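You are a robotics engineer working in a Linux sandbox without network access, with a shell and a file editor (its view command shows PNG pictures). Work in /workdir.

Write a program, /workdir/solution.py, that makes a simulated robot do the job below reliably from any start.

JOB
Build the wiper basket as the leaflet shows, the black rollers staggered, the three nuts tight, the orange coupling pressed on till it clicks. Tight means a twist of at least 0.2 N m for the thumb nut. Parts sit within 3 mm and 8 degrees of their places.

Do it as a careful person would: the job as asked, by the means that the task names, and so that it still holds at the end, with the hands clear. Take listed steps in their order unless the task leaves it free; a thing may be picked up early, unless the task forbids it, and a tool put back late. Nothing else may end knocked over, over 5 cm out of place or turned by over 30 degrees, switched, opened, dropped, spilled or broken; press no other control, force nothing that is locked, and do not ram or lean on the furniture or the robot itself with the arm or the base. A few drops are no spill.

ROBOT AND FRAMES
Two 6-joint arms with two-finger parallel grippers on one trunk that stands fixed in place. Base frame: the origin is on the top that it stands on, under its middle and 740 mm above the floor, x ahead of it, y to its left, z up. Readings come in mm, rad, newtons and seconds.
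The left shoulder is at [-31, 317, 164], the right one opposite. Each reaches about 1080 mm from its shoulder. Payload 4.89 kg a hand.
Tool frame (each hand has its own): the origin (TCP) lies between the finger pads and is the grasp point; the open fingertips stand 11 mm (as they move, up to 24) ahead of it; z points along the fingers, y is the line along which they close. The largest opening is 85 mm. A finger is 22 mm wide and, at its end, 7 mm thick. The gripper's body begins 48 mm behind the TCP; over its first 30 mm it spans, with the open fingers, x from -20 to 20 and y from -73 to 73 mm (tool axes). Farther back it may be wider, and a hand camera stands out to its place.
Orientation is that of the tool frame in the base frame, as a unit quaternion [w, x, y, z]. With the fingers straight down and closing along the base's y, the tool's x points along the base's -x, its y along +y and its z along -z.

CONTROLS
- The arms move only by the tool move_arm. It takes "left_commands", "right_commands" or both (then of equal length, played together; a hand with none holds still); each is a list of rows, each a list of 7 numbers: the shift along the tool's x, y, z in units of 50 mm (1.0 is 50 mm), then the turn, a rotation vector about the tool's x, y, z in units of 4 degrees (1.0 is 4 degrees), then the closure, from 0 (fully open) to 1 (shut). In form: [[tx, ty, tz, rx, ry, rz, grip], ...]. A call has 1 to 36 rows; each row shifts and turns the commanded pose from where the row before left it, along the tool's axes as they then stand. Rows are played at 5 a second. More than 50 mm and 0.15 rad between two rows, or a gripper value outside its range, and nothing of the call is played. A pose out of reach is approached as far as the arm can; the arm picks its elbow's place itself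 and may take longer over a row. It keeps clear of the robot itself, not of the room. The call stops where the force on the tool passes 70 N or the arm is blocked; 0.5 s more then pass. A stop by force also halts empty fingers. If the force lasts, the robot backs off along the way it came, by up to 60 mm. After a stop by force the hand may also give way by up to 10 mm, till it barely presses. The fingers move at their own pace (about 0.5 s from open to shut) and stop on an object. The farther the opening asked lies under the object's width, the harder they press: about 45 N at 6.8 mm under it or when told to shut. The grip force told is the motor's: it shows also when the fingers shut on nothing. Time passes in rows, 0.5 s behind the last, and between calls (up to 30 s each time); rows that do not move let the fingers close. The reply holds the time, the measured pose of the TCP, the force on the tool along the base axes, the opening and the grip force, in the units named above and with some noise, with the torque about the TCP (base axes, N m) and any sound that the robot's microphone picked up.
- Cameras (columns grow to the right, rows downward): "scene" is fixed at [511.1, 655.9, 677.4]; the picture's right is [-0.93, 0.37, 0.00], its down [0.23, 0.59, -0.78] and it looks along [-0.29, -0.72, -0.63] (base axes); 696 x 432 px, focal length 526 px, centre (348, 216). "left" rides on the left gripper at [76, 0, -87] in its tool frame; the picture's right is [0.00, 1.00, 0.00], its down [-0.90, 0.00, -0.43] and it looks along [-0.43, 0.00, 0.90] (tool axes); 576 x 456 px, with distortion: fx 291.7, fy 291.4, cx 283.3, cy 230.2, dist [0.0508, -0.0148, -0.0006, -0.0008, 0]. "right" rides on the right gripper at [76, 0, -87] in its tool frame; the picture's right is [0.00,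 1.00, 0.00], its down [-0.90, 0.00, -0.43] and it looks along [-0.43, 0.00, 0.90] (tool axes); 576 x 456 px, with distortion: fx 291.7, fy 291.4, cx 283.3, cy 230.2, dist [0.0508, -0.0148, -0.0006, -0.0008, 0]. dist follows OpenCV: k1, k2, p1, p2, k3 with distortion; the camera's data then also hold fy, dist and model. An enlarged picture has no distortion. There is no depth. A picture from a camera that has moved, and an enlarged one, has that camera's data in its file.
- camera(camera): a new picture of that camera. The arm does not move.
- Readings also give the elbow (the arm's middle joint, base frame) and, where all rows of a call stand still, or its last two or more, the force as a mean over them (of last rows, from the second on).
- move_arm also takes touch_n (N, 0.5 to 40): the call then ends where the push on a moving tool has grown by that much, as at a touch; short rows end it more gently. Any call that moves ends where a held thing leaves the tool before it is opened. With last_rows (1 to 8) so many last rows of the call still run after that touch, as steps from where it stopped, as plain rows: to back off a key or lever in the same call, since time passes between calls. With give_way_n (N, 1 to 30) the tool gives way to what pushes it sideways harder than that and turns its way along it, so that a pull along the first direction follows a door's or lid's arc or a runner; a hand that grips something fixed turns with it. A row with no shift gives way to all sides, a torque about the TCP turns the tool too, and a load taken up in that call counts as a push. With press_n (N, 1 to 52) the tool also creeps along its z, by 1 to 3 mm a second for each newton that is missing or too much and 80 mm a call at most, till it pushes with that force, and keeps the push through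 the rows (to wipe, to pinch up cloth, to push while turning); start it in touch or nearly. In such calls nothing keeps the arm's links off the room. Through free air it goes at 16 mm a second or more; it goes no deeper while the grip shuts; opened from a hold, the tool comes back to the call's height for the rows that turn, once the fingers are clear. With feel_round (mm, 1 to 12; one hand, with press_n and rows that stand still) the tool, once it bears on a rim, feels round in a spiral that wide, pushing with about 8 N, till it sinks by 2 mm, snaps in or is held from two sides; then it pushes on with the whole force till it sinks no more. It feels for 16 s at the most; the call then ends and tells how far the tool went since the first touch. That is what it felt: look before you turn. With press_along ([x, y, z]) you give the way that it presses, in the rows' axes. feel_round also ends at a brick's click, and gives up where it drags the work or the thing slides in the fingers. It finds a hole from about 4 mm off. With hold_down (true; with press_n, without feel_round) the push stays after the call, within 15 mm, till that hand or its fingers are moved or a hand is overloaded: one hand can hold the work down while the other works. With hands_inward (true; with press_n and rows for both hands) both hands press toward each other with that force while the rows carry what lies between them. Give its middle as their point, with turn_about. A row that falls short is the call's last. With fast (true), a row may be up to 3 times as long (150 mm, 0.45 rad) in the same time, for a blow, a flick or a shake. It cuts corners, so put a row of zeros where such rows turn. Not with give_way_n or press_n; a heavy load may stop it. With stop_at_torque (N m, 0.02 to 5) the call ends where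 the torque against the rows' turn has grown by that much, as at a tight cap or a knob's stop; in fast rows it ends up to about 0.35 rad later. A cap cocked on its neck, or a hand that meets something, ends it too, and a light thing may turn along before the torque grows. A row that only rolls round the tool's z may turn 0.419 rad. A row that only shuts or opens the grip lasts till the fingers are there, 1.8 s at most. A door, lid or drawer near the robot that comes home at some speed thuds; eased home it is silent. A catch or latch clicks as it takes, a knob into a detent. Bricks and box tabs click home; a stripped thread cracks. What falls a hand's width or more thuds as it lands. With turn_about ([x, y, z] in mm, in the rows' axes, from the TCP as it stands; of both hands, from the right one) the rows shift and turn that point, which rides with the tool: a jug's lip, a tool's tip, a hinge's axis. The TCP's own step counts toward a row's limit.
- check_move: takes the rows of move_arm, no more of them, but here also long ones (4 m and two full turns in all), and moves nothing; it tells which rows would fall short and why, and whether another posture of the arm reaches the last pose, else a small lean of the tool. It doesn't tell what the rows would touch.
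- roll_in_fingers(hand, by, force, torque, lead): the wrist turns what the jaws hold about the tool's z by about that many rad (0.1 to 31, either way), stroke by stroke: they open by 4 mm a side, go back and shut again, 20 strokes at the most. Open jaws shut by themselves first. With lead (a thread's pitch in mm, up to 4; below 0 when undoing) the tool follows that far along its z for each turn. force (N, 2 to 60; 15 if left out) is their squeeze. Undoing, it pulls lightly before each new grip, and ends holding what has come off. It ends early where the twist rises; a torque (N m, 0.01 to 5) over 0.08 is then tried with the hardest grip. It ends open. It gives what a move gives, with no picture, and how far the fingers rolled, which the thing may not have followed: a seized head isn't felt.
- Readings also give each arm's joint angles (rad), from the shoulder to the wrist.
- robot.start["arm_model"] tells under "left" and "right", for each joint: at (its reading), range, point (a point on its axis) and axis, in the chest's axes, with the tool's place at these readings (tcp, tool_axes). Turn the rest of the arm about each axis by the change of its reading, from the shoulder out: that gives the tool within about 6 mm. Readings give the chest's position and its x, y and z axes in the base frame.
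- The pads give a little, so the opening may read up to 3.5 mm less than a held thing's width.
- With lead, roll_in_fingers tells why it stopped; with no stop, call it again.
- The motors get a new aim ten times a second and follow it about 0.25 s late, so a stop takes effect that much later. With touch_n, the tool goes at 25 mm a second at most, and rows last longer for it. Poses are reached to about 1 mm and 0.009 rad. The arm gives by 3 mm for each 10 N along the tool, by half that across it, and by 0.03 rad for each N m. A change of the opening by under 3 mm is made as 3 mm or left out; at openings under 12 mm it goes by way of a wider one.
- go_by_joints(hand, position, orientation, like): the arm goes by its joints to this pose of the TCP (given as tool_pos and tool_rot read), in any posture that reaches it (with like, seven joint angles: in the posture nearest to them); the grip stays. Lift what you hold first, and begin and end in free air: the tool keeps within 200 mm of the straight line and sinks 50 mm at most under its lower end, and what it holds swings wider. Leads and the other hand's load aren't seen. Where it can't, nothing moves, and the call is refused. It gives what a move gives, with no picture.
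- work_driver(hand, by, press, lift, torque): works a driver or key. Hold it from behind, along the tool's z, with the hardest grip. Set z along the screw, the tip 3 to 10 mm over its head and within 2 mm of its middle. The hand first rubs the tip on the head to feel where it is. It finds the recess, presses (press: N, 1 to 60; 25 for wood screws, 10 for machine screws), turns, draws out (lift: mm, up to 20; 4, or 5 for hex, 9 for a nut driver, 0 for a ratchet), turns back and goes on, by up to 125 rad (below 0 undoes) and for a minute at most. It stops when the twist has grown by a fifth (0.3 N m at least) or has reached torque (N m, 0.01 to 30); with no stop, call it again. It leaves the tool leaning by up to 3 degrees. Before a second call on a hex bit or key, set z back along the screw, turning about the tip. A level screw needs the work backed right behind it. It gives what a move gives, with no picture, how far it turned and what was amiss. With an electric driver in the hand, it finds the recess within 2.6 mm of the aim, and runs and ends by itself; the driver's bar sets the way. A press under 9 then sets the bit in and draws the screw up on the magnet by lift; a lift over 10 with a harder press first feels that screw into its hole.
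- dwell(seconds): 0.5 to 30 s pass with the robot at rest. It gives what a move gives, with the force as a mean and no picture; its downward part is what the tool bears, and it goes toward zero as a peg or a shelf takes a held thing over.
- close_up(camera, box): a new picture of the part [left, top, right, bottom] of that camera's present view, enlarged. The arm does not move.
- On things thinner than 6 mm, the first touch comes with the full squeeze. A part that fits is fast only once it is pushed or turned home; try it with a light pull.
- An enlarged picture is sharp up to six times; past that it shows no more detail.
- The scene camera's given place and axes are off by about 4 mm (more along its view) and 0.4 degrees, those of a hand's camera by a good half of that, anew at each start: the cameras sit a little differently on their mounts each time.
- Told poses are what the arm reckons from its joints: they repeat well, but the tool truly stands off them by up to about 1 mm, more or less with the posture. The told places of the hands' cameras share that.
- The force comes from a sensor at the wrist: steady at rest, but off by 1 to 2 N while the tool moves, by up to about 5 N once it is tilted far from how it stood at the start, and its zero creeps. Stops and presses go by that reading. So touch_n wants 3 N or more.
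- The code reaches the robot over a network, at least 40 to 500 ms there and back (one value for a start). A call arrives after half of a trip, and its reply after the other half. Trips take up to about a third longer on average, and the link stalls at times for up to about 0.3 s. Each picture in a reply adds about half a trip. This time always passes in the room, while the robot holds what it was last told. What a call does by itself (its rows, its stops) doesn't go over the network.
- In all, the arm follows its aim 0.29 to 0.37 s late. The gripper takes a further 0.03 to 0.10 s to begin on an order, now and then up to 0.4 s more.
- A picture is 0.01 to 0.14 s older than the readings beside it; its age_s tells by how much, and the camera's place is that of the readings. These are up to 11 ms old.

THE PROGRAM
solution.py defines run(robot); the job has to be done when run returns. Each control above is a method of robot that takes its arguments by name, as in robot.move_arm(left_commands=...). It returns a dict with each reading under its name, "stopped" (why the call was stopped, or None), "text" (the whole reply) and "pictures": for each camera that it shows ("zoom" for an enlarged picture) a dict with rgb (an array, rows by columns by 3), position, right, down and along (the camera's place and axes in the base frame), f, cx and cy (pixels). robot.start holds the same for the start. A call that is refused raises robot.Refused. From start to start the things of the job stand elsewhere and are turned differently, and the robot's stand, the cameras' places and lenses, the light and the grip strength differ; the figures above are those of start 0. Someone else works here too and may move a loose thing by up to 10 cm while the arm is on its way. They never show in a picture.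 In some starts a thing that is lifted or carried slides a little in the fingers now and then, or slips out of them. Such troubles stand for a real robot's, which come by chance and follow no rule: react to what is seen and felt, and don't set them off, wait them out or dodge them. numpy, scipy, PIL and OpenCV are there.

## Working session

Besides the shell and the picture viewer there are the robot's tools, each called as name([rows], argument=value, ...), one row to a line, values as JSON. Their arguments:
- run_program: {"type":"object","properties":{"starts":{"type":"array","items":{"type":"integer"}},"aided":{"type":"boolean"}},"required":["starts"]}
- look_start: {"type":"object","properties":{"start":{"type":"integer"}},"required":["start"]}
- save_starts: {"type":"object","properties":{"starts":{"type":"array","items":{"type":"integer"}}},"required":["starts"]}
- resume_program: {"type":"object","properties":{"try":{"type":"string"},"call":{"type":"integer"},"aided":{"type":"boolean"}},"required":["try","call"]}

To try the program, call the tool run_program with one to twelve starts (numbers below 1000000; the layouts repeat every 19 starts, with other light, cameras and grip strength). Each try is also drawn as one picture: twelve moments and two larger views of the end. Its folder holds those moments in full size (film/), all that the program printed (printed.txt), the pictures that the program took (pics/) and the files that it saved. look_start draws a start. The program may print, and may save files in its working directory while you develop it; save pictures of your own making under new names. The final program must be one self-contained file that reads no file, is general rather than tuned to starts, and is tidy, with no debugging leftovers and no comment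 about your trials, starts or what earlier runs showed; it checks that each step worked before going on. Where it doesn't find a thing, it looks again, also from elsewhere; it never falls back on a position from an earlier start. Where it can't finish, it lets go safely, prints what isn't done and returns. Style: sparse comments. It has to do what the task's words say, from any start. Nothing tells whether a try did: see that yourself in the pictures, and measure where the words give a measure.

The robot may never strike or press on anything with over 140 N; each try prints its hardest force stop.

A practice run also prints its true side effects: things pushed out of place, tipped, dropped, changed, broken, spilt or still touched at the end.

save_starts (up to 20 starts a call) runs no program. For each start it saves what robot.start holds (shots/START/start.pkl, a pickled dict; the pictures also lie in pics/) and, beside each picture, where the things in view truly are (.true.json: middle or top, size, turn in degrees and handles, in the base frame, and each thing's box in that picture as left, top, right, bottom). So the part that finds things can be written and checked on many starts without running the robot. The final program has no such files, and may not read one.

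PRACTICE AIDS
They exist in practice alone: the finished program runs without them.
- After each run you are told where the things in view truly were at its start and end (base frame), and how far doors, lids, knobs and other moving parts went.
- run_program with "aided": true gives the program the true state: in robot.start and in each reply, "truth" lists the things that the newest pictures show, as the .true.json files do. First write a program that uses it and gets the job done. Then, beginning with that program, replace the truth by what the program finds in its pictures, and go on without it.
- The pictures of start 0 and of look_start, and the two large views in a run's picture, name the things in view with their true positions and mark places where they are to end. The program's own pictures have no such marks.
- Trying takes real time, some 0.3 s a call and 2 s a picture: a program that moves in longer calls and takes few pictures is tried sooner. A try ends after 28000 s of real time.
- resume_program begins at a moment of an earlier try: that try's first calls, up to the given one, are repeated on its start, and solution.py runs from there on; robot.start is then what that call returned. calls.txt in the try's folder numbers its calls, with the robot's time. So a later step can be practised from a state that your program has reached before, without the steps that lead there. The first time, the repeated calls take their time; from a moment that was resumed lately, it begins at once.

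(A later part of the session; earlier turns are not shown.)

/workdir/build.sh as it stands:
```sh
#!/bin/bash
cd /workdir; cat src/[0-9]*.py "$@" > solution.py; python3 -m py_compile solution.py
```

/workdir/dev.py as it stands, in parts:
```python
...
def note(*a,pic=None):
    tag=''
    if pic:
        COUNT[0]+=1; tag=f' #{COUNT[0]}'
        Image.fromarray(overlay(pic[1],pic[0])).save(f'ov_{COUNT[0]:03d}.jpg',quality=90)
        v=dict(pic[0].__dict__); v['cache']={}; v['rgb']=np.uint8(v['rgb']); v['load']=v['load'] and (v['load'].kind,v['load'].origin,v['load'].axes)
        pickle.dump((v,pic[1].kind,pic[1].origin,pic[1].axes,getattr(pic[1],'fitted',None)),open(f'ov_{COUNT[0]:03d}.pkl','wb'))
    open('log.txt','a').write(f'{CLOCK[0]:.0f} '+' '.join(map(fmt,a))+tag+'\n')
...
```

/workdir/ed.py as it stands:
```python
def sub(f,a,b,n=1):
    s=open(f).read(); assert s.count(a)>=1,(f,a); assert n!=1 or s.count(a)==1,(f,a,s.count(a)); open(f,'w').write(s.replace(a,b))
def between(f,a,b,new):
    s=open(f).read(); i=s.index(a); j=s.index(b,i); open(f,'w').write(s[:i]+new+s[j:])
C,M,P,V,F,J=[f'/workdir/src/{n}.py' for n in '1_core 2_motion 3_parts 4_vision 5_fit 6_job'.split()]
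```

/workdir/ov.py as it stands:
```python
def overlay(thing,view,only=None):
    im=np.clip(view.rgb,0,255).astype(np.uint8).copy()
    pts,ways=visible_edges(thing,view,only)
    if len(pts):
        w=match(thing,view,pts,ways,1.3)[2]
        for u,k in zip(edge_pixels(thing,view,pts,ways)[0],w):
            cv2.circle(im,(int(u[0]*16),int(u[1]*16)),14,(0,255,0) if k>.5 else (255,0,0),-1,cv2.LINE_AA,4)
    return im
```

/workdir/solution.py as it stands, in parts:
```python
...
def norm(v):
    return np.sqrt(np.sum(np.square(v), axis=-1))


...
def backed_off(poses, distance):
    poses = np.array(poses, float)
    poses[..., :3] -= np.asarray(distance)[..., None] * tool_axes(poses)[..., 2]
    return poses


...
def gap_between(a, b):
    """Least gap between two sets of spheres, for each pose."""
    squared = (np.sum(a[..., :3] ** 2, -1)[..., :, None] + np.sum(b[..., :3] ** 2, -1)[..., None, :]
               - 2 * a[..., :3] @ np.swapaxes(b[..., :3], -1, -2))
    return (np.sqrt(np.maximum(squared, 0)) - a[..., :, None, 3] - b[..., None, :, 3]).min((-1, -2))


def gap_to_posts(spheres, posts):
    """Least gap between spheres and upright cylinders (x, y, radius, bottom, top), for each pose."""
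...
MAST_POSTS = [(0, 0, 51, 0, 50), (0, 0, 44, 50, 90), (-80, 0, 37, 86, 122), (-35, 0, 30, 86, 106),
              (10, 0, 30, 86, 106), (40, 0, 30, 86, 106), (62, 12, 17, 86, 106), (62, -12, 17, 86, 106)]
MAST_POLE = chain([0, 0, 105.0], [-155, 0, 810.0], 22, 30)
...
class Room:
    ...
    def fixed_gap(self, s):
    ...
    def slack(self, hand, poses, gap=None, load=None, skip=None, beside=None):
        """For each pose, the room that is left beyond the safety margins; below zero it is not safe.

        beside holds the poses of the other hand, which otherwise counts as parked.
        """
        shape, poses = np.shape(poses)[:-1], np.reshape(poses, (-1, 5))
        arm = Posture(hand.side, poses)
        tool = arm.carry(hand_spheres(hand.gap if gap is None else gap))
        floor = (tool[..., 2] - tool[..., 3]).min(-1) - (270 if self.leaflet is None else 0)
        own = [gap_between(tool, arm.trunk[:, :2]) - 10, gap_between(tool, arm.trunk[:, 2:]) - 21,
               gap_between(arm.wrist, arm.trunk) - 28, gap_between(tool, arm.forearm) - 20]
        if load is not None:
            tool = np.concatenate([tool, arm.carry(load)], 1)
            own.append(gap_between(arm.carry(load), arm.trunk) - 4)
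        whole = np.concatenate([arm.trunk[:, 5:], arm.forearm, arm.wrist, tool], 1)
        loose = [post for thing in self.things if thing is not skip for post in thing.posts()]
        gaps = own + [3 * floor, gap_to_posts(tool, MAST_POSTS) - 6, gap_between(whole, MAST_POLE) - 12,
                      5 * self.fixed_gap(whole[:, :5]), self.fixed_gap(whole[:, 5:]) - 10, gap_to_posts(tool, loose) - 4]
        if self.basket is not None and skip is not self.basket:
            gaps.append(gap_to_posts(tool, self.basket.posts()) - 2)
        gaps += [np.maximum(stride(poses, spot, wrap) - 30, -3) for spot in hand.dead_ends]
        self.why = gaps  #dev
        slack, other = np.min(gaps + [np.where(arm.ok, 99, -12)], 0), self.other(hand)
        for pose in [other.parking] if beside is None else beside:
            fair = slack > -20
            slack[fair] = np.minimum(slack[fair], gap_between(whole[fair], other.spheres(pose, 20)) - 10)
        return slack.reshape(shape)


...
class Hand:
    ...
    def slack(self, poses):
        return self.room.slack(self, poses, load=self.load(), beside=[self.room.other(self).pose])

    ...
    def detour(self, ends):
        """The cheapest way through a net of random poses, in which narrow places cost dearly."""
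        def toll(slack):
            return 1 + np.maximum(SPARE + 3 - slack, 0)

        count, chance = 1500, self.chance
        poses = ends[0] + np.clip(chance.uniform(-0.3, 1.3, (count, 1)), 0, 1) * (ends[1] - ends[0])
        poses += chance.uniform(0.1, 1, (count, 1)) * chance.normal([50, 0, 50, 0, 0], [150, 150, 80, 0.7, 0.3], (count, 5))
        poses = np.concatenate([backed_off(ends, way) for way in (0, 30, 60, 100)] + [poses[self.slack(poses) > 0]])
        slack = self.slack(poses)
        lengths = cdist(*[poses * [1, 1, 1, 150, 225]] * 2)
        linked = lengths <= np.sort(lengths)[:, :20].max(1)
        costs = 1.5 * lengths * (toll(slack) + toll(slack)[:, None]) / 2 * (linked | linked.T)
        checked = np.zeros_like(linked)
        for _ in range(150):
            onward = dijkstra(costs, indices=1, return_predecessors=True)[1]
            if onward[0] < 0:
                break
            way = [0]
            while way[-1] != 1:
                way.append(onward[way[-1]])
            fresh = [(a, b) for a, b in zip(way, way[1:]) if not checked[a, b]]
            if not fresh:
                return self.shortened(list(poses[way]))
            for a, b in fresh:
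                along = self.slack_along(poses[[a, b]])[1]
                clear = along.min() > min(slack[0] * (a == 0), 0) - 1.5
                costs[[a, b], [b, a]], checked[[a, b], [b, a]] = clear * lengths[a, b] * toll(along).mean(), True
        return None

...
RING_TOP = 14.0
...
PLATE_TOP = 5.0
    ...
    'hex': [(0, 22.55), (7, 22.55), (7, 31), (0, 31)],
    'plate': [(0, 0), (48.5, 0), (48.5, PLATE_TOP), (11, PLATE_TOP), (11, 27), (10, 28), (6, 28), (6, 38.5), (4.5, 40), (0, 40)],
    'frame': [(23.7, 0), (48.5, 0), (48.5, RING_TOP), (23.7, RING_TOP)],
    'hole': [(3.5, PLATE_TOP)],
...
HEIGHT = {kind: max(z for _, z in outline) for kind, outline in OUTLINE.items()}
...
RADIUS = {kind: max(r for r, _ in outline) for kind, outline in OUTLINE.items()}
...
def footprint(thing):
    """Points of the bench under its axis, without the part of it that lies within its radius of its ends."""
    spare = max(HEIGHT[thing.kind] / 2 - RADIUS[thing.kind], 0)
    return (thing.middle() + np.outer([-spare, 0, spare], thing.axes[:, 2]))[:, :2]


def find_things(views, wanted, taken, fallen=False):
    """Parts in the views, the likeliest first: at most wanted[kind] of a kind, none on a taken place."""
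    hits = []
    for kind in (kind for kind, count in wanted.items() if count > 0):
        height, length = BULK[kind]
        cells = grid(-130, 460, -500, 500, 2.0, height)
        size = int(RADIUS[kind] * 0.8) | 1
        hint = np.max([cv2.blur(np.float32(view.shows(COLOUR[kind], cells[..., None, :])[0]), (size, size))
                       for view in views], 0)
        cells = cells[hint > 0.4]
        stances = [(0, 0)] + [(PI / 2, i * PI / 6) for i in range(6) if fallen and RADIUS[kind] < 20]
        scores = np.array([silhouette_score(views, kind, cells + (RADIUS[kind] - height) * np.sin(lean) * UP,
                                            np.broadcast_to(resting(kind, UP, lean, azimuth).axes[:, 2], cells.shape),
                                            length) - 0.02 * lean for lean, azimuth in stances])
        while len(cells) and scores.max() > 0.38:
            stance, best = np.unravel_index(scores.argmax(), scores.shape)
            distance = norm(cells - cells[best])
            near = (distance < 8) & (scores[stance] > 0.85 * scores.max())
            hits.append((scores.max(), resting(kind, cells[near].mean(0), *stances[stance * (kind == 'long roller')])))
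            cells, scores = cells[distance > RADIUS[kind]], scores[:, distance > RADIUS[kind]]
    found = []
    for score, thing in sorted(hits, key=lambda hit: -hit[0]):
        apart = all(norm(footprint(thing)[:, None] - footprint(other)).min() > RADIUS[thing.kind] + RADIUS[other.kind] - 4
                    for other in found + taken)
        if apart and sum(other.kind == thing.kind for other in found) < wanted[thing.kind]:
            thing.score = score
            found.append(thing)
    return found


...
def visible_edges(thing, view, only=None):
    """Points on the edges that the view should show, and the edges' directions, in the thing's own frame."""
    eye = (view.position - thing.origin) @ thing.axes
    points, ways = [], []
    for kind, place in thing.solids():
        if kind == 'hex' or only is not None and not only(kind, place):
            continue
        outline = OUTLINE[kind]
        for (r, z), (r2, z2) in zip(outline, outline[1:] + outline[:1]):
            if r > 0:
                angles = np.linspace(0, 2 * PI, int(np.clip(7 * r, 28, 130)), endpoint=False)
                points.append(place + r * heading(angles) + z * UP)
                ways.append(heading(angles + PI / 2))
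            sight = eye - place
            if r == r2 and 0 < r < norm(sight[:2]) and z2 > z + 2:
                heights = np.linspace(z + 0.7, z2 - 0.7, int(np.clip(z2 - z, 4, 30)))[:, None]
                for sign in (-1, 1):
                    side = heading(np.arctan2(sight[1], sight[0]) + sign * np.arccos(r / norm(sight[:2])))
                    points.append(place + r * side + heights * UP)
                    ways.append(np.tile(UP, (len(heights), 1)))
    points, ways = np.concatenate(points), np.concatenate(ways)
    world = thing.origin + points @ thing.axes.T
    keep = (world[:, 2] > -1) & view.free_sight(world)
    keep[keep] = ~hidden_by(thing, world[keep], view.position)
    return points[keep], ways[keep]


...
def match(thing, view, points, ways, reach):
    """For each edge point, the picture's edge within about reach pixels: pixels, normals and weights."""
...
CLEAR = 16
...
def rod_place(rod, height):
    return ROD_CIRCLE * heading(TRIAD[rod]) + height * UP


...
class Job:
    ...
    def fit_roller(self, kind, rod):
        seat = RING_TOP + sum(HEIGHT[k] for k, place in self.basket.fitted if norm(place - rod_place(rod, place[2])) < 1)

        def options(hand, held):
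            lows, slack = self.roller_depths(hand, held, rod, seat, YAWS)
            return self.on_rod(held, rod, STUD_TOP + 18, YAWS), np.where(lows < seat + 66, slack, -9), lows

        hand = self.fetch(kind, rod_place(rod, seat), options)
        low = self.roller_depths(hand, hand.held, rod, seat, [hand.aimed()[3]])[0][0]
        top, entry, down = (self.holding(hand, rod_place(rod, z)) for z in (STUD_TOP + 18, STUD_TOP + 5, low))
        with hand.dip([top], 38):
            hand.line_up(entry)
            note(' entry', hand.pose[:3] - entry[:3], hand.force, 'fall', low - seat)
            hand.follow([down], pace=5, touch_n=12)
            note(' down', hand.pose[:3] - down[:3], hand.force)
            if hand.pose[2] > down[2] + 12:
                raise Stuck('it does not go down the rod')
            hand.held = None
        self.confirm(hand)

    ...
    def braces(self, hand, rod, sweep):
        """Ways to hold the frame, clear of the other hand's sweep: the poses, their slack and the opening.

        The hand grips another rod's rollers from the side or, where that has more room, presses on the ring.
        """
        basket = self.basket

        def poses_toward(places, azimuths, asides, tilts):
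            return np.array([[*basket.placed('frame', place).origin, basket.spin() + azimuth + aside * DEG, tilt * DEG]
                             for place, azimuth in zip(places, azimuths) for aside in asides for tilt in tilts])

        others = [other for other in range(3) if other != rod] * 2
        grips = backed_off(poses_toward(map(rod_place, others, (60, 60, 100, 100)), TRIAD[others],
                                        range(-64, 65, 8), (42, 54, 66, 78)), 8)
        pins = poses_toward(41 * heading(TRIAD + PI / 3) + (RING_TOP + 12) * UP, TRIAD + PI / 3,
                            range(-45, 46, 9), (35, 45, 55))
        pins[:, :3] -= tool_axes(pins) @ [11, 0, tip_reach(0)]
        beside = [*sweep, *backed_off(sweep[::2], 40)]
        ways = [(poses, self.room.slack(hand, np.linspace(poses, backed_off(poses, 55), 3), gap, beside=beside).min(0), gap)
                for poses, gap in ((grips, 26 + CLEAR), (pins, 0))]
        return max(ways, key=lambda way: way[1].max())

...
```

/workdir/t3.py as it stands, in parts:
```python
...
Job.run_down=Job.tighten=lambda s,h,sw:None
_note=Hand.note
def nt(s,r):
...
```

View /workdir/tmp.png

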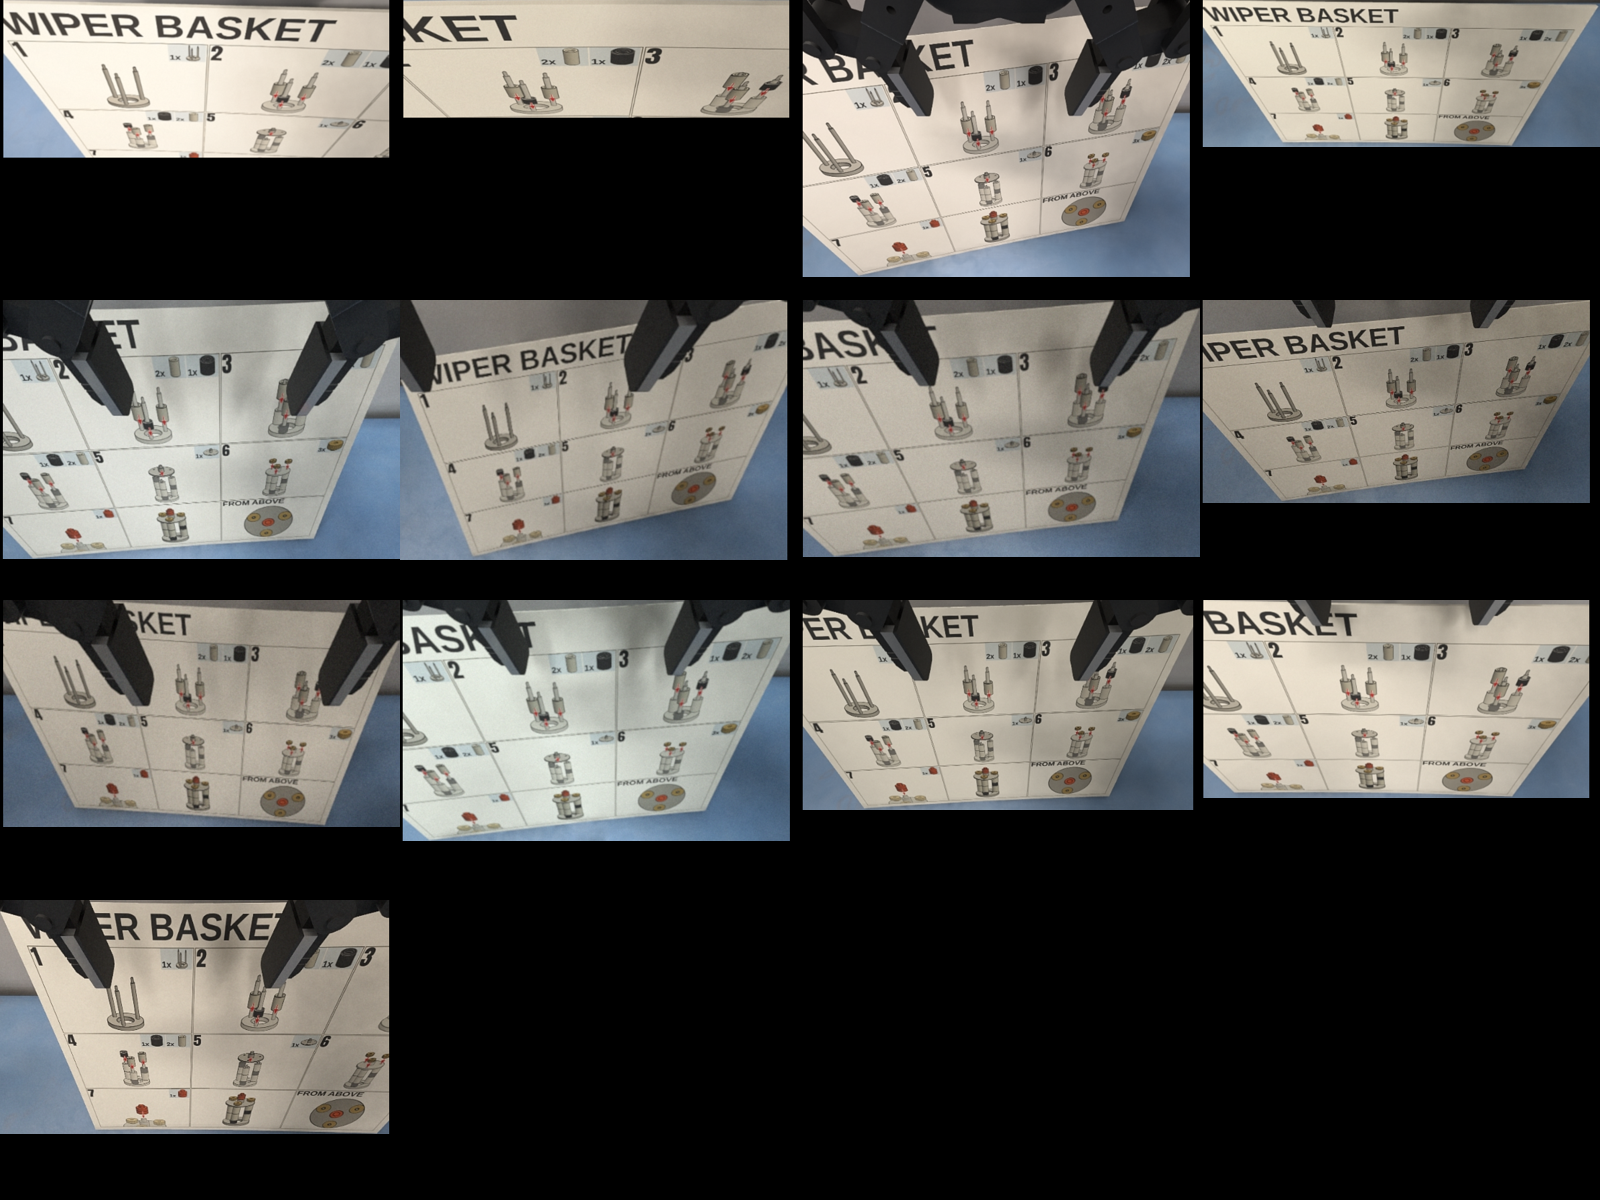

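```bash
cd /workdir; python3 - <<'EOF'
from ed import *
sub(V,"            thing.score = score\n","            thing.score = max(s for s, t in hits if t is thing)  #dev\n")
sub(V,"for score, thing in sorted(hits, key=lambda hit: -hit[0]):","for _, thing in sorted(hits, key=lambda hit: -hit[0]):")
EOF
cat > final.py <<'EOF'
import glob,re,ast
text=''.join(open(f).read() for f in sorted(glob.glob('/workdir/src/[0-9]*.py')))
lines=[l for l in text.split('\n') if not (l.rstrip().endswith('#dev') or re.match(r'\s*note\(',l))]
text='\n'.join(lines); open('/workdir/solution.py','w').write(text)
tree=ast.parse(text)
names=[n.id for n in ast.walk(tree) if isinstance(n,ast.Name) and isinstance(n.ctx,ast.Load)]+[n.attr for n in ast.walk(tree) if isinstance(n,ast.Attribute) and isinstance(n.ctx,ast.Load)]
for n in ast.walk(tree):
    if isinstance(n,(ast.FunctionDef,ast.ClassDef)) and n.name not in names and not n.name.startswith('__'): print('unused def',n.name)
    if isinstance(n,ast.Attribute) and isinstance(n.ctx,ast.Store) and n.attr not in names: print('unused attr',n.attr)
    if isinstance(n,ast.FunctionDef):
        load={m.id for m in ast.walk(n) if isinstance(m,ast.Name) and isinstance(m.ctx,ast.Load)}
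        for m in ast.walk(n):
            if isinstance(m,ast.Name) and isinstance(m.ctx,ast.Store) and m.id not in load and m.id!='_': print('unused local',n.name,m.id)
        for a in n.args.args:
            if a.arg not in load and a.arg!='self': print('unused arg',n.name,a.arg)
for n in tree.body:
    if isinstance(n,ast.Assign):
        for t in n.targets:
            if isinstance(t,ast.Name) and t.id not in names: print('unused const',t.id)
import builtins
defined={n.id for n in ast.walk(tree) if isinstance(n,ast.Name) and isinstance(n.ctx,ast.Store)}|{n.name for n in ast.walk(tree) if isinstance(n,(ast.FunctionDef,ast.ClassDef,ast.ExceptHandler))}|{n.arg for n in ast.walk(tree) if isinstance(n,ast.arg)}|{(a.asname or a.name) for n in ast.walk(tree) if isinstance(n,(ast.Import,ast.ImportFrom)) for a in n.names}|set(dir(builtins))
print('undefined',{n.id for n in ast.walk(tree) if isinstance(n,ast.Name)}-defined)
print(len(lines),'lines; long:',[(i+1,len(l)) for i,l in enumerate(lines) if len(l)>120])
EOF
python3 final.py; grep -n "note(\|dev\|open(" solution.py | head -20
```

```text
unused def run
undefined set()
1840 lines; long: [(241, 121), (477, 124), (594, 129), (933, 122), (1608, 121), (1710, 124)]
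271:        self.note(robot.start)
277:    def note(self, reply):
289:        self.note(getattr(self.robot, control)(**arguments))
322:        self.note(self.robot.move_arm(**{self.name + '_commands': self.rows(poses)}, **options))
398:        self.note(self.robot.move_arm(**{self.name + '_commands': [self.row()] * 2}))
1823:                hand.note(self.robot.move_arm(**{hand.name + '_commands': [hand.row((0, 0, z)) for z in (1, 1, 0, 0)]}))
```

```bash
cd /workdir; python3 - <<'EOF'
from ed import *
sub(M,"""        gaps = own + [3 * floor, gap_to_posts(tool, MAST_POSTS) - 6, gap_between(whole, MAST_POLE) - 12,
                      5 * self.fixed_gap(whole[:, :5]), self.fixed_gap(whole[:, 5:]) - 10, gap_to_posts(tool, loose) - 4]""",
"""        gaps = own + [3 * floor, gap_to_posts(tool, MAST_POSTS) - 6, gap_between(whole, MAST_POLE) - 12,
                      5 * self.fixed_gap(whole[:, :5]), self.fixed_gap(whole[:, 5:]) - 10,
                      gap_to_posts(tool, loose) - 4]""")
sub(M,"""        poses += chance.uniform(0.1, 1, (count, 1)) * chance.normal([50, 0, 50, 0, 0], [150, 150, 80, 0.7, 0.3], (count, 5))
""","""        scatter = chance.normal([50, 0, 50, 0, 0], [150, 150, 80, 0.7, 0.3], (count, 5))
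        poses += chance.uniform(0.1, 1, (count, 1)) * scatter
""")
sub(P,"""    'plate': [(0, 0), (48.5, 0), (48.5, PLATE_TOP), (11, PLATE_TOP), (11, 27), (10, 28), (6, 28), (6, 38.5), (4.5, 40), (0, 40)],""",
"""    'plate': [(0, 0), (48.5, 0), (48.5, PLATE_TOP), (11, PLATE_TOP), (11, 27), (10, 28), (6, 28), (6, 38.5),
              (4.5, 40), (0, 40)],""")
sub(V,"""        apart = all(norm(footprint(thing)[:, None] - footprint(other)).min() > RADIUS[thing.kind] + RADIUS[other.kind] - 4
                    for other in found + taken)""","""        apart = all(norm(footprint(thing)[:, None] - footprint(other)).min()
                    > RADIUS[thing.kind] + RADIUS[other.kind] - 4 for other in found + taken)""")
sub(J,"""        seat = RING_TOP + sum(HEIGHT[k] for k, place in self.basket.fitted if norm(place - rod_place(rod, place[2])) < 1)
""","""        seat = RING_TOP + sum(HEIGHT[below] for below, place in self.basket.fitted
                              if norm(place - rod_place(rod, place[2])) < 1)
""")
sub(J,"""        ways = [(poses, self.room.slack(hand, np.linspace(poses, backed_off(poses, 55), 3), gap, beside=beside).min(0), gap)
                for poses, gap in ((grips, 26 + CLEAR), (pins, 0))]
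""","""        ways = []
        for poses, gap in ((grips, 26 + CLEAR), (pins, 0)):
            paths = np.linspace(poses, backed_off(poses, 55), 3)
            ways.append((poses, self.room.slack(hand, paths, gap, beside=beside).min(0), gap))
""")
import re
for f in (M,J):
    s=open(f).read(); s=s.replace('self.note(','self.read(').replace('hand.note(','hand.read(').replace('def note(self','def read(self'); open(f,'w').write(s)
s=open('t3.py').read().replace('Hand.note','Hand.read'); open('t3.py','w').write(s)
s=open('t16.py').read().replace('Hand.note','Hand.read'); open('t16.py','w').write(s)
EOF
./build.sh dev.py; timeout 400 python3 t3.py 0 2 3 11 13 15; python3 final.py; cp solution.py final_040.py; rm -rf src_040; cp -r src src_040
```

```text
 0 left 0 asides 1 r55/8p r55/8p r55/8p sim 619 cpu 19 34@185 33@185 
 2 left 0 asides 3 l42/5g l42/5g l66/5g sim 639 cpu 16 34@185 34@185 
 3 left 0 asides 1 r55/11p r55/11p r55/11p sim 616 cpu 18 34@185 25@185 
11 left 0 asides 1 r45/10p r45/10p r45/10p sim 590 cpu 15 34@185 34@185 
13 left 0 asides 1 r55/10p r55/10p r55/10p sim 572 cpu 21 34@185 33@185 
15 left 0 asides 1 l42/5g l42/5g r54/5g sim 603 cpu 15 34@185 34@185 
unused def run
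undefined set()
1846 lines; long: []
```

run_program(starts=[209,210,211,212,213,214,215,216,217,219,220,222], aided=false)

```text
start 209: the program ran to its end; ended at 1171 s after 456 calls; force stops 0; side effects: none; picture: runs/040_start209/film.png
truly, at the start (base frame, mm): wiper frame middle [124.0, -42.0, 73.0], turned 66.0 degrees; short roller middle [247.0, -352.0, 13.0], turned 102.0 degrees; long roller middle [66.0, -291.0, 23.0], turned 90.0 degrees; long roller middle [0.0, -158.0, 23.0], turned 65.0 degrees; long roller middle [78.0, -181.0, 23.0], turned 58.0 degrees; short roller middle [146.0, -293.0, 13.0], turned 119.0 degrees; long roller middle [289.0, -188.0, 23.0], turned 75.0 degrees; long roller middle [192.0, -273.0, 23.0], turned 101.0 degrees; long roller middle [278.0, -56.0, 23.0], turned 101.0 degrees; short roller middle [149.0, -161.0, 13.0], turned 125.0 degrees; top plate middle [5.0, 124.0, 20.0], turned 102.0 degrees; thumb nut middle [243.0, 123.0, 8.0], turned 105.0 degrees; thumb nut middle [297.0, 81.0, 8.0], turned 75.0 degrees; drive coupling middle [177.0, 255.0, 16.0], turned 76.0 degrees
truly, at the end (base frame, mm): wiper frame middle [127.0, -42.0, 73.0], turned 64.0 degrees; long roller middle [125.0, -7.0, 107.0], turned -172.0 degrees; long roller middle [159.0, -58.0, 62.0], turned 57.0 degrees; long roller middle [124.0, -6.0, 37.0], turned 62.0 degrees; short roller middle [125.0, -6.0, 72.0], turned 116.0 degrees; long roller middle [97.0, -63.0, 82.0], turned 32.0 degrees; long roller middle [159.0, -58.0, 107.0], turned 138.0 degrees; long roller middle [96.0, -62.0, 37.0], turned 97.0 degrees; short roller middle [159.0, -58.0, 27.0], turned 126.0 degrees; top plate middle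 [127.0, -43.0, 151.0], turned 64.0 degrees; thumb nut middle [159.0, -58.0, 144.0], turned 99.0 degrees; thumb nut middle [124.0, -6.0, 144.0], turned -11.0 degrees; thumb nut middle [97.0, -62.0, 144.0], turned -5.0 degrees; drive coupling middle [127.0, -43.0, 174.0], turned 87.0 degrees
The wiper basket is built.

start 210: the program ran to its end; ended at 1159 s after 465 calls; force stops 0; side effects: none; picture: runs/040_start210/film.png
truly, at the start (base frame, mm): wiper frame middle [148.0, 20.0, 73.0], turned -88.0 degrees; long roller middle [257.0, 234.0, 23.0], turned -97.0 degrees; long roller middle [304.0, 104.0, 23.0], turned -74.0 degrees; long roller middle [246.0, 44.0, 23.0], turned -82.0 degrees; short roller middle [-18.0, 160.0, 13.0], turned -92.0 degrees; long roller middle [14.0, 229.0, 23.0], turned -117.0 degrees; long roller middle [165.0, 218.0, 23.0], turned -86.0 degrees; long roller middle [40.0, 96.0, 23.0], turned -110.0 degrees; short roller middle [125.0, 132.0, 13.0], turned -92.0 degrees; top plate middle [249.0, -147.0, 20.0], turned -75.0 degrees; thumb nut middle [24.0, -89.0, 8.0], turned -109.0 degrees; thumb nut middle [4.0, -159.0, 8.0], turned -70.0 degrees; thumb nut middle [-16.0, -210.0, 8.0], turned -116.0 degrees; drive coupling middle [125.0, -160.0, 16.0], turned -117.0 degrees; leaflet middle [473.0, -106.0, 133.0], turned -92.0 degrees
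truly, at the end (base frame, mm): wiper frame middle [149.0, 19.0, 73.0], turned -90.0 degrees; short roller middle [167.0, 51.0, 117.0], turned -92.0 degrees; long roller middle [113.0, 19.0, 107.0], turned -99.0 degrees; long roller middle [113.0, 19.0, 62.0], turned -32.0 degrees; long roller middle [167.0, -12.0, 37.0], turned -67.0 degrees; short roller middle [167.0, -12.0, 72.0], turned -87.0 degrees; long roller middle [167.0, -12.0, 107.0], turned -119.0 degrees; long roller middle [167.0, 51.0, 82.0], turned -88.0 degrees; long roller middle [167.0, 51.0, 37.0], turned -113.0 degrees; short roller middle [113.0, 19.0, 27.0], turned -104.0 degrees; top plate middle [149.0, 19.0, 151.0], turned -90.0 degrees; thumb nut middle [113.0, 19.0, 144.0], turned 121.0 degrees; thumb nut middle [167.0, -12.0, 144.0], turned -159.0 degrees; thumb nut middle [167.0, 51.0, 144.0], turned -173.0 degrees; drive coupling middle [149.0, 19.0, 174.0], turned -117.0 degrees; leaflet middle [473.0, -106.0, 133.0], turned -92.0 degrees
The wiper basket is built.

start 211: the program ran to its end; ended at 1317 s after 481 calls; force stops 0; side effects: none; picture: runs/040_start211/film.png
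truly, at the start (base frame, mm): wiper frame middle [208.0, 20.0, 73.0], turned -108.0 degrees; long roller middle [314.0, 300.0, 23.0], turned -93.0 degrees; long roller middle [295.0, 171.0, 23.0], turned -68.0 degrees; long roller middle [216.0, 171.0, 23.0], turned -79.0 degrees; short roller middle [39.0, 268.0, 13.0], turned -110.0 degrees; long roller middle [15.0, 161.0, 23.0], turned -102.0 degrees; long roller middle [152.0, 179.0, 23.0], turned -104.0 degrees; short roller middle [96.0, 53.0, 13.0], turned -85.0 degrees; top plate middle [212.0, -176.0, 20.0], turned -86.0 degrees; thumb nut middle [100.0, -44.0, 8.0], turned -106.0 degrees; thumb nut middle [125.0, -174.0, 8.0], turned -80.0 degrees; thumb nut middle [66.0, -288.0, 8.0], turned -125.0 degrees; drive coupling middle [237.0, -309.0, 16.0], turned -114.0 degrees; leaflet middle [452.0, 27.0, 133.0], turned -90.0 degrees
truly, at the end (base frame, mm): wiper frame middle [209.0, 17.0, 73.0], turned -110.0 degrees; short roller middle [216.0, -18.0, 72.0], turned -103.0 degrees; long roller middle [176.0, 29.0, 107.0], turned -94.0 degrees; long roller middle [176.0, 29.0, 62.0], turned -70.0 degrees; long roller middle [216.0, -18.0, 37.0], turned -73.0 degrees; short roller middle [237.0, 41.0, 117.0], turned -111.0 degrees; long roller middle [216.0, -18.0, 107.0], turned -101.0 degrees; long roller middle [237.0, 41.0, 82.0], turned -104.0 degrees; long roller middle [237.0, 41.0, 37.0], turned -106.0 degrees; short roller middle [176.0, 29.0, 27.0], turned -100.0 degrees; top plate middle [209.0, 17.0, 151.0], turned -110.0 degrees; thumb nut middle [175.0, 29.0, 144.0], turned 124.0 degrees; thumb nut middle [215.0, -18.0, 144.0], turned -176.0 degrees; thumb nut middle [237.0, 40.0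, 144.0], turned 29.0 degrees; drive coupling middle [209.0, 17.0, 174.0], turned -114.0 degrees
The wiper basket is built.

start 212: the program ran to its end; ended at 1288 s after 504 calls; force stops 0; side effects: none; picture: runs/040_start212/film.png
truly, at the start (base frame, mm): wiper frame middle [132.0, 94.0, 73.0], turned 119.0 degrees; short roller middle [155.0, -198.0, 13.0], turned 113.0 degrees; long roller middle [-19.0, -221.0, 23.0], turned 77.0 degrees; long roller middle [60.0, -159.0, 23.0], turned 119.0 degrees; long roller middle [106.0, -54.0, 23.0], turned 109.0 degrees; short roller middle [221.0, -167.0, 13.0], turned 73.0 degrees; long roller middle [106.0, -234.0, 23.0], turned 100.0 degrees; long roller middle [132.0, -114.0, 23.0], turned 87.0 degrees; long roller middle [273.0, 59.0, 23.0], turned 61.0 degrees; short roller middle [263.0, -56.0, 13.0], turned 100.0 degrees; top plate middle [82.0, 257.0, 20.0], turned 76.0 degrees; thumb nut middle [274.0, 150.0, 8.0], turned 99.0 degrees; thumb nut middle [249.0, 240.0, 8.0], turned 59.0 degrees; thumb nut middle [303.0, 286.0, 8.0], turned 124.0 degrees
truly, at the end (base frame, mm): wiper frame middle [132.0, 96.0, 73.0], turned 117.0 degrees; short roller middle [129.0, 60.0, 117.0], turned 52.0 degrees; long roller middle [101.0, 116.0, 107.0], turned -134.0 degrees; long roller middle [129.0, 60.0, 82.0], turned 115.0 degrees; long roller middle [130.0, 60.0, 37.0], turned 107.0 degrees; short roller middle [101.0, 116.0, 72.0], turned 138.0 degrees; long roller middle [164.0, 113.0, 107.0], turned 98.0 degrees; long roller middle [164.0, 113.0, 62.0], turned 110.0 degrees; long roller middle [101.0, 116.0, 37.0], turned 116.0 degrees; short roller middle [164.0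, 113.0, 27.0], turned 97.0 degrees; top plate middle [131.0, 97.0, 151.0], turned 117.0 degrees; thumb nut middle [164.0, 113.0, 144.0], turned 4.0 degrees; thumb nut middle [130.0, 60.0, 144.0], turned -41.0 degrees; thumb nut middle [102.0, 116.0, 144.0], turned -145.0 degrees; drive coupling middle [132.0, 97.0, 174.0], turned 141.0 degrees
Trouble with "short roller on rod 2 in layer 2": the short roller is not where it was.
Trouble with "coupling on the hub": it does not sink onto the stub.
The wiper basket is built.

start 213: the program ran to its end; ended at 1286 s after 467 calls; force stops 0; side effects: none; picture: runs/040_start213/film.png
truly, at the start (base frame, mm): wiper frame middle [139.0, 19.0, 73.0], turned 69.0 degrees; short roller middle [272.0, -251.0, 13.0], turned 56.0 degrees; long roller middle [54.0, -194.0, 23.0], turned 84.0 degrees; long roller middle [131.0, -234.0, 23.0], turned 82.0 degrees; long roller middle [106.0, -161.0, 23.0], turned 63.0 degrees; short roller middle [301.0, -170.0, 13.0], turned 79.0 degrees; long roller middle [175.0, -299.0, 23.0], turned 103.0 degrees; long roller middle [97.0, -86.0, 23.0], turned 122.0 degrees; long roller middle [169.0, -153.0, 23.0], turned 125.0 degrees; short roller middle [327.0, -89.0, 13.0], turned 76.0 degrees; top plate middle [80.0, 205.0, 20.0], turned 62.0 degrees; thumb nut middle [304.0, 117.0, 8.0], turned 83.0 degrees; thumb nut middle [325.0, 220.0, 8.0], turned 53.0 degrees; thumb nut middle [220.0, 245.0, 8.0], turned 83.0 degrees; drive coupling middle [160.0, 338.0, 16.0], turned 121.0 degrees
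truly, at the end (base frame, mm): wiper frame middle [141.0, 21.0, 73.0], turned 69.0 degrees; short roller middle [112.0, -2.0, 117.0], turned 52.0 degrees; long roller middle [113.0, -1.0, 82.0], turned 65.0 degrees; long roller middle [175.0, 7.0, 107.0], turned 81.0 degrees; long roller middle [175.0, 7.0, 62.0], turned 61.0 degrees; short roller middle [135.0, 56.0, 72.0], turned 81.0 degrees; long roller middle [136.0, 56.0, 107.0], turned 101.0 degrees; long roller middle [135.0, 56.0, 37.0], turned 106.0 degrees; long roller middle [112.0, -2.0, 37.0], turned -164.0 degrees; short roller middle [175.0, 8.0, 27.0], turned 78.0 degrees; top plate middle [141.0, 20.0, 151.0], turned 69.0 degrees; thumb nut middle [174.0, 8.0, 144.0], turned 98.0 degrees; thumb nut middle [135.0, 56.0, 144.0], turned -31.0 degrees; thumb nut middle [113.0, -2.0, 144.0], turned -8.0 degrees; drive coupling middle [141.0, 20.0, 174.0], turned 121.0 degrees
The wiper basket is built.

start 214: the program ran to its end; ended at 1351 s after 498 calls; force stops 0; side effects: none; picture: runs/040_start214/film.png
truly, at the start (base frame, mm): wiper frame middle [198.0, 41.0, 73.0], turned -91.0 degrees; long roller middle [270.0, 261.0, 23.0], turned -64.0 degrees; long roller middle [181.0, 289.0, 23.0], turned -108.0 degrees; long roller middle [214.0, 158.0, 23.0], turned -117.0 degrees; short roller middle [93.0, 219.0, 13.0], turned -62.0 degrees; long roller middle [248.0, 326.0, 23.0], turned -115.0 degrees; long roller middle [186.0, 223.0, 23.0], turned -111.0 degrees; short roller middle [73.0, 125.0, 13.0], turned -104.0 degrees; top plate middle [238.0, -103.0, 20.0], turned -115.0 degrees; thumb nut middle [13.0, -80.0, 8.0], turned -86.0 degrees; thumb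 nut middle [174.0, -209.0, 8.0], turned -74.0 degrees; thumb nut middle [74.0, -169.0, 8.0], turned -81.0 degrees; drive coupling middle [239.0, -271.0, 16.0], turned -55.0 degrees; leaflet middle [481.0, 37.0, 133.0], turned -80.0 degrees
truly, at the end (base frame, mm): wiper frame middle [198.0, 41.0, 73.0], turned -94.0 degrees; short roller middle [217.0, 71.0, 117.0], turned -129.0 degrees; long roller middle [217.0, 71.0, 82.0], turned -64.0 degrees; long roller middle [162.0, 43.0, 107.0], turned -115.0 degrees; long roller middle [213.0, 9.0, 37.0], turned -114.0 degrees; short roller middle [213.0, 8.0, 72.0], turned -53.0 degrees; long roller middle [213.0, 8.0, 107.0], turned -119.0 degrees; long roller middle [162.0, 43.0, 62.0], turned -63.0 degrees; long roller middle [217.0, 71.0, 37.0], turned -119.0 degrees; short roller middle [161.0, 43.0, 27.0], turned -107.0 degrees; top plate middle [198.0, 42.0, 151.0], turned -94.0 degrees; thumb nut middle [162.0, 43.0, 144.0], turned 160.0 degrees; thumb nut middle [218.0, 71.0, 144.0], turned -24.0 degrees; thumb nut middle [213.0, 9.0, 144.0], turned -163.0 degrees; drive coupling middle [198.0, 42.0, 174.0], turned -55.0 degrees
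Trouble with "long roller on rod 1 in layer 3": the long roller is not where it was.
The wiper basket is built.

start 215: the program ran to its end; ended at 1359 s after 556 calls; force stops 0; side effects: none; picture: runs/040_start215/film.png
truly, at the start (base frame, mm): wiper frame middle [217.0, -1.0, 73.0], turned -93.0 degrees; short roller middle [-12.0, 124.0, 13.0], turned -89.0 degrees; long roller middle [261.0, 193.0, 23.0], turned -125.0 degrees; long roller middle [98.0, 73.0, 23.0], turned -61.0 degrees; long roller middle [189.0, 87.0, 23.0], turned -90.0 degrees; short roller middle [161.0, 170.0, 13.0], turned -64.0 degrees; long roller middle [268.0, 294.0, 23.0], turned -83.0 degrees; long roller middle [139.0, 219.0, 23.0], turned -95.0 degrees; long roller middle [226.0, 132.0, 23.0], turned -92.0 degrees; short roller middle [112.0, 155.0, 13.0], turned -76.0 degrees; top plate middle [231.0, -156.0, 20.0], turned -103.0 degrees; thumb nut middle [100.0, -43.0, 8.0], turned -61.0 degrees; thumb nut middle [76.0, -257.0, 8.0], turned -66.0 degrees; thumb nut middle [10.0, -194.0, 8.0], turned -128.0 degrees; drive coupling middle [182.0, -267.0, 16.0], turned -85.0 degrees; leaflet middle [436.0, -70.0, 133.0], turned -91.0 degrees
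truly, at the end (base frame, mm): wiper frame middle [216.0, 1.0, 73.0], turned -101.0 degrees; short roller middle [239.0, 28.0, 117.0], turned -94.0 degrees; long roller middle [239.0, 28.0, 82.0], turned -130.0 degrees; long roller middle [180.0, 7.0, 62.0], turned -66.0 degrees; long roller middle [228.0, -34.0, 37.0], turned -96.0 degrees; short roller middle [181.0, 7.0, 27.0], turned -61.0 degrees; long roller middle [228.0, -34.0, 107.0], turned -90.0 degrees; long roller middle [180.0, 7.0, 107.0], turned -104.0 degrees; long roller middle [239.0, 28.0, 37.0], turned -92.0 degrees; short roller middle [228.0, -34.0, 72.0], turned -26.0 degrees; top plate middle [215.0, 1.0, 151.0], turned -101.0 degrees; thumb nut middle [181.0, 7.0, 144.0], turned -107.0 degrees; thumb nut middle [240.0, 28.0, 144.0], turned 53.0 degrees; thumb nut middle [228.0, -33.0, 144.0], turned -81.0 degrees; drive coupling middle [215.0, 1.0, 174.0], turned 34.0 degrees
Trouble with "coupling on the hub": it does not sink onto the stub.
Trouble with "coupling on the hub": it does not sink onto the stub.
Trouble with "coupling on the hub": it does not sink onto the stub.
Trouble with "coupling on the hub": it does not sink onto the stub.
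Trouble with "coupling on the hub": it does not sink onto the stub.
The wiper basket is built.

start 216: the program ran to its end; ended at 1316 s after 504 calls; force stops 0; side effects: none; picture: runs/040_start216/film.png
truly, at the start (base frame, mm): wiper frame middle [131.0, -16.0, 73.0], turned -54.0 degrees; short roller middle [-12.0, 228.0, 13.0], turned -67.0 degrees; long roller middle [217.0, 239.0, 23.0], turned -120.0 degrees; long roller middle [331.0, 87.0, 23.0], turned -60.0 degrees; long roller middle [199.0, 146.0, 23.0], turned -104.0 degrees; short roller middle [78.0, 167.0, 13.0], turned -106.0 degrees; long roller middle [219.0, 285.0, 23.0], turned -89.0 degrees; long roller middle [221.0, 94.0, 23.0], turned -123.0 degrees; long roller middle [139.0, 120.0, 23.0], turned -119.0 degrees; short roller middle [142.0, 205.0, 13.0], turned -89.0 degrees; top plate middle [304.0, -170.0, 20.0], turned -114.0 degrees; thumb nut middle [166.0, -222.0, 8.0], turned -113.0 degrees; thumb nut middle [49.0, -248.0, 8.0], turned -70.0 degrees; thumb nut middle [137.0, -331.0, 8.0], turned -109.0 degrees; drive coupling middle [239.0, -270.0, 16.0], turned -125.0 degrees; leaflet middle [496.0, -36.0, 133.0], turned -87.0 degrees
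truly, at the end (base frame, mm): wiper frame middle [130.0, -17.0, 73.0], turned -55.0 degrees; short roller middle [127.0, 19.0, 117.0], turned -66.0 degrees; long roller middle [100.0, -37.0, 107.0], turned -29.0 degrees; long roller middle [100.0, -38.0, 62.0], turned -64.0 degrees; long roller middle [127.0, 19.0, 37.0], turned -116.0 degrees; short roller middle [101.0, -38.0, 27.0], turned 3.0 degrees; long roller middle [162.0, -32.0, 107.0], turned -48.0 degrees; long roller middle [127.0, 19.0, 82.0], turned -111.0 degrees; long roller middle [163.0, -32.0, 37.0], turned -118.0 degrees; short roller middle [163.0, -32.0, 72.0], turned -82.0 degrees; top plate middle [130.0, -17.0, 151.0], turned -55.0 degrees; thumb nut middle [101.0, -37.0, 144.0], turned -126.0 degrees; thumb nut middle [163.0, -32.0, 144.0], turned -150.0 degrees; thumb nut middle [127.0, 19.0, 144.0], turned 113.0 degrees; drive coupling middle [130.0, -17.0, 174.0], turned -125.0 degrees
Trouble with "long roller on rod 3 in layer 1": the long roller is not where it was.
The wiper basket is built.

start 217: the simulator could not run this start; take another

start 219: the program ran to its end; ended at 1362 s after 530 calls; force stops 0; side effects: none; picture: runs/040_start219/film.png
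truly, at the start (base frame, mm): wiper frame middle [164.0, -7.0, 73.0], turned 70.0 degrees; short roller middle [209.0, -293.0, 13.0], turned 79.0 degrees; long roller middle [64.0, -158.0, 23.0], turned 68.0 degrees; long roller middle [113.0, -181.0, 23.0], turned 75.0 degrees; long roller middle [124.0, -125.0, 23.0], turned 108.0 degrees; short roller middle [219.0, -211.0, 13.0], turned 98.0 degrees; long roller middle [340.0, -152.0, 23.0], turned 112.0 degrees; long roller middle [336.0, -88.0, 23.0], turned 79.0 degrees; long roller middle [287.0, 16.0, 23.0], turned 66.0 degrees; short roller middle [289.0, -162.0, 13.0], turned 74.0 degrees; top plate middle [83.0, 182.0, 20.0], turned 57.0 degrees; thumb nut middle [262.0, 103.0, 8.0], turned 93.0 degrees; thumb nut middle [342.0, 206.0, 8.0], turned 104.0 degrees; thumb nut middle [230.0, 225.0, 8.0], turned 54.0 degrees; drive coupling middle [218.0, 361.0, 16.0], turned 81.0 degrees
truly, at the end (base frame, mm): wiper frame middle [165.0, -4.0, 73.0], turned 69.0 degrees; short roller middle [137.0, -27.0, 117.0], turned 79.0 degrees; long roller middle [137.0, -27.0, 82.0], turned 68.0 degrees; long roller middle [198.0, -17.0, 62.0], turned 79.0 degrees; short roller middle [159.0, 32.0, 72.0], turned 96.0 degrees; long roller middle [198.0, -16.0, 107.0], turned 125.0 degrees; long roller middle [137.0, -27.0, 37.0], turned 64.0 degrees; short roller middle [198.0, -17.0, 27.0], turned 68.0 degrees; top plate middle [164.0, -3.0, 151.0], turned 69.0 degrees; thumb nut middle [198.0, -16.0, 144.0], turned 100.0 degrees; thumb nut middle [159.0, 32.0, 144.0], turned 18.0 degrees; thumb nut middle [137.0, -27.0, 144.0], turned -32.0 degrees; drive coupling middle [164.0, -3.0, 174.0], turned 81.0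 degrees
Trouble with "long roller on rod 1 in layer 3": the long roller has slipped out of the fingers.
Trouble with "coupling on the hub": it does not sink onto the stub.
Trouble with "coupling on the hub": it does not sink onto the stub.
Trouble with "coupling on the hub": it does not sink onto the stub.
The wiper basket is built.

start 220: the program ran to its end; ended at 1190 s after 463 calls; force stops 0; side effects: none; picture: runs/040_start220/film.png
truly, at the start (base frame, mm): wiper frame middle [112.0, 10.0, 73.0], turned 91.0 degrees; short roller middle [163.0, -340.0, 13.0], turned 58.0 degrees; long roller middle [86.0, -113.0, 23.0], turned 114.0 degrees; long roller middle [1.0, -171.0, 23.0], turned 109.0 degrees; short roller middle [256.0, -214.0, 13.0], turned 88.0 degrees; long roller middle [94.0, -228.0, 23.0], turned 87.0 degrees; long roller middle [292.0, -128.0, 23.0], turned 78.0 degrees; long roller middle [91.0, -166.0, 23.0], turned 54.0 degrees; short roller middle [207.0, -41.0, 13.0], turned 118.0 degrees; top plate middle [59.0, 141.0, 20.0], turned 75.0 degrees; thumb nut middle [155.0, 124.0, 8.0], turned 72.0 degrees; thumb nut middle [248.0, 190.0, 8.0], turned 94.0 degrees; thumb nut middle [203.0, 303.0, 8.0], turned 106.0 degrees; drive coupling middle [50.0, 288.0, 16.0], turned 100.0 degrees
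truly, at the end (base frame, mm): wiper frame middle [114.0, 12.0, 73.0], turned 88.0 degrees; long roller middle [97.0, 44.0, 107.0], turned 21.0 degrees; long roller middle [97.0, 43.0, 37.0], turned 21.0 degrees; long roller middle [150.0, 10.0, 62.0], turned 108.0 degrees; short roller middle [97.0, 44.0, 72.0], turned 125.0 degrees; long roller middle [150.0, 10.0, 107.0], turned 86.0 degrees; long roller middle [94.0, -19.0, 82.0], turned 65.0 degrees; long roller middle [94.0, -19.0, 37.0], turned -61.0 degrees; short roller middle [149.0, 10.0, 27.0], turned 91.0 degrees; top plate middle [114.0, 11.0, 151.0], turned 88.0 degrees; thumb nut middle [150.0, 10.0, 144.0], turned 63.0 degrees; thumb nut middle [97.0, 44.0, 144.0], turned -174.0 degrees; thumb nut middle [94.0, -19.0, 144.0], turned 27.0 degrees; drive coupling middle [114.0, 11.0, 174.0], turned 160.0 degrees
The wiper basket is built.

start 222: the program ran to its end; ended at 1215 s after 486 calls; force stops 0; side effects: none; picture: runs/040_start222/film.png
truly, at the start (base frame, mm): wiper frame middle [127.0, -25.0, 73.0], turned 77.0 degrees; short roller middle [292.0, -314.0, 13.0], turned 94.0 degrees; long roller middle [-17.0, -236.0, 23.0], turned 99.0 degrees; long roller middle [94.0, -221.0, 23.0], turned 58.0 degrees; long roller middle [-12.0, -85.0, 23.0], turned 116.0 degrees; short roller middle [294.0, -254.0, 13.0], turned 86.0 degrees; long roller middle [170.0, -327.0, 23.0], turned 55.0 degrees; long roller middle [70.0, -126.0, 23.0], turned 90.0 degrees; long roller middle [160.0, -188.0, 23.0], turned 111.0 degrees; short roller middle [283.0, -115.0, 13.0], turned 83.0 degrees; top plate middle [63.0, 163.0, 20.0], turned 72.0 degrees; thumb nut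 middle [230.0, 87.0, 8.0], turned 57.0 degrees; thumb nut middle [163.0, 201.0, 8.0], turned 83.0 degrees; thumb nut middle [262.0, 229.0, 8.0], turned 70.0 degrees; drive coupling middle [190.0, 297.0, 16.0], turned 64.0 degrees
truly, at the end (base frame, mm): wiper frame middle [127.0, -23.0, 73.0], turned 78.0 degrees; short roller middle [102.0, -50.0, 117.0], turned 94.0 degrees; long roller middle [162.0, -30.0, 107.0], turned 99.0 degrees; long roller middle [102.0, -50.0, 82.0], turned 60.0 degrees; long roller middle [102.0, -50.0, 37.0], turned 120.0 degrees; short roller middle [115.0, 12.0, 72.0], turned 131.0 degrees; long roller middle [116.0, 12.0, 107.0], turned -124.0 degrees; long roller middle [115.0, 12.0, 37.0], turned 100.0 degrees; long roller middle [161.0, -30.0, 62.0], turned 117.0 degrees; short roller middle [161.0, -30.0, 27.0], turned 96.0 degrees; top plate middle [127.0, -23.0, 151.0], turned 78.0 degrees; thumb nut middle [162.0, -30.0, 144.0], turned 48.0 degrees; thumb nut middle [102.0, -49.0, 144.0], turned -7.0 degrees; thumb nut middle [116.0, 12.0, 144.0], turned -18.0 degrees; drive coupling middle [127.0, -23.0, 174.0], turned 65.0 degrees
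Trouble with "long roller on rod 2 in layer 3": the long roller has slipped out of the fingers.
Trouble with "top plate on the rods": it does not go over the studs.
The wiper basket is built.
```

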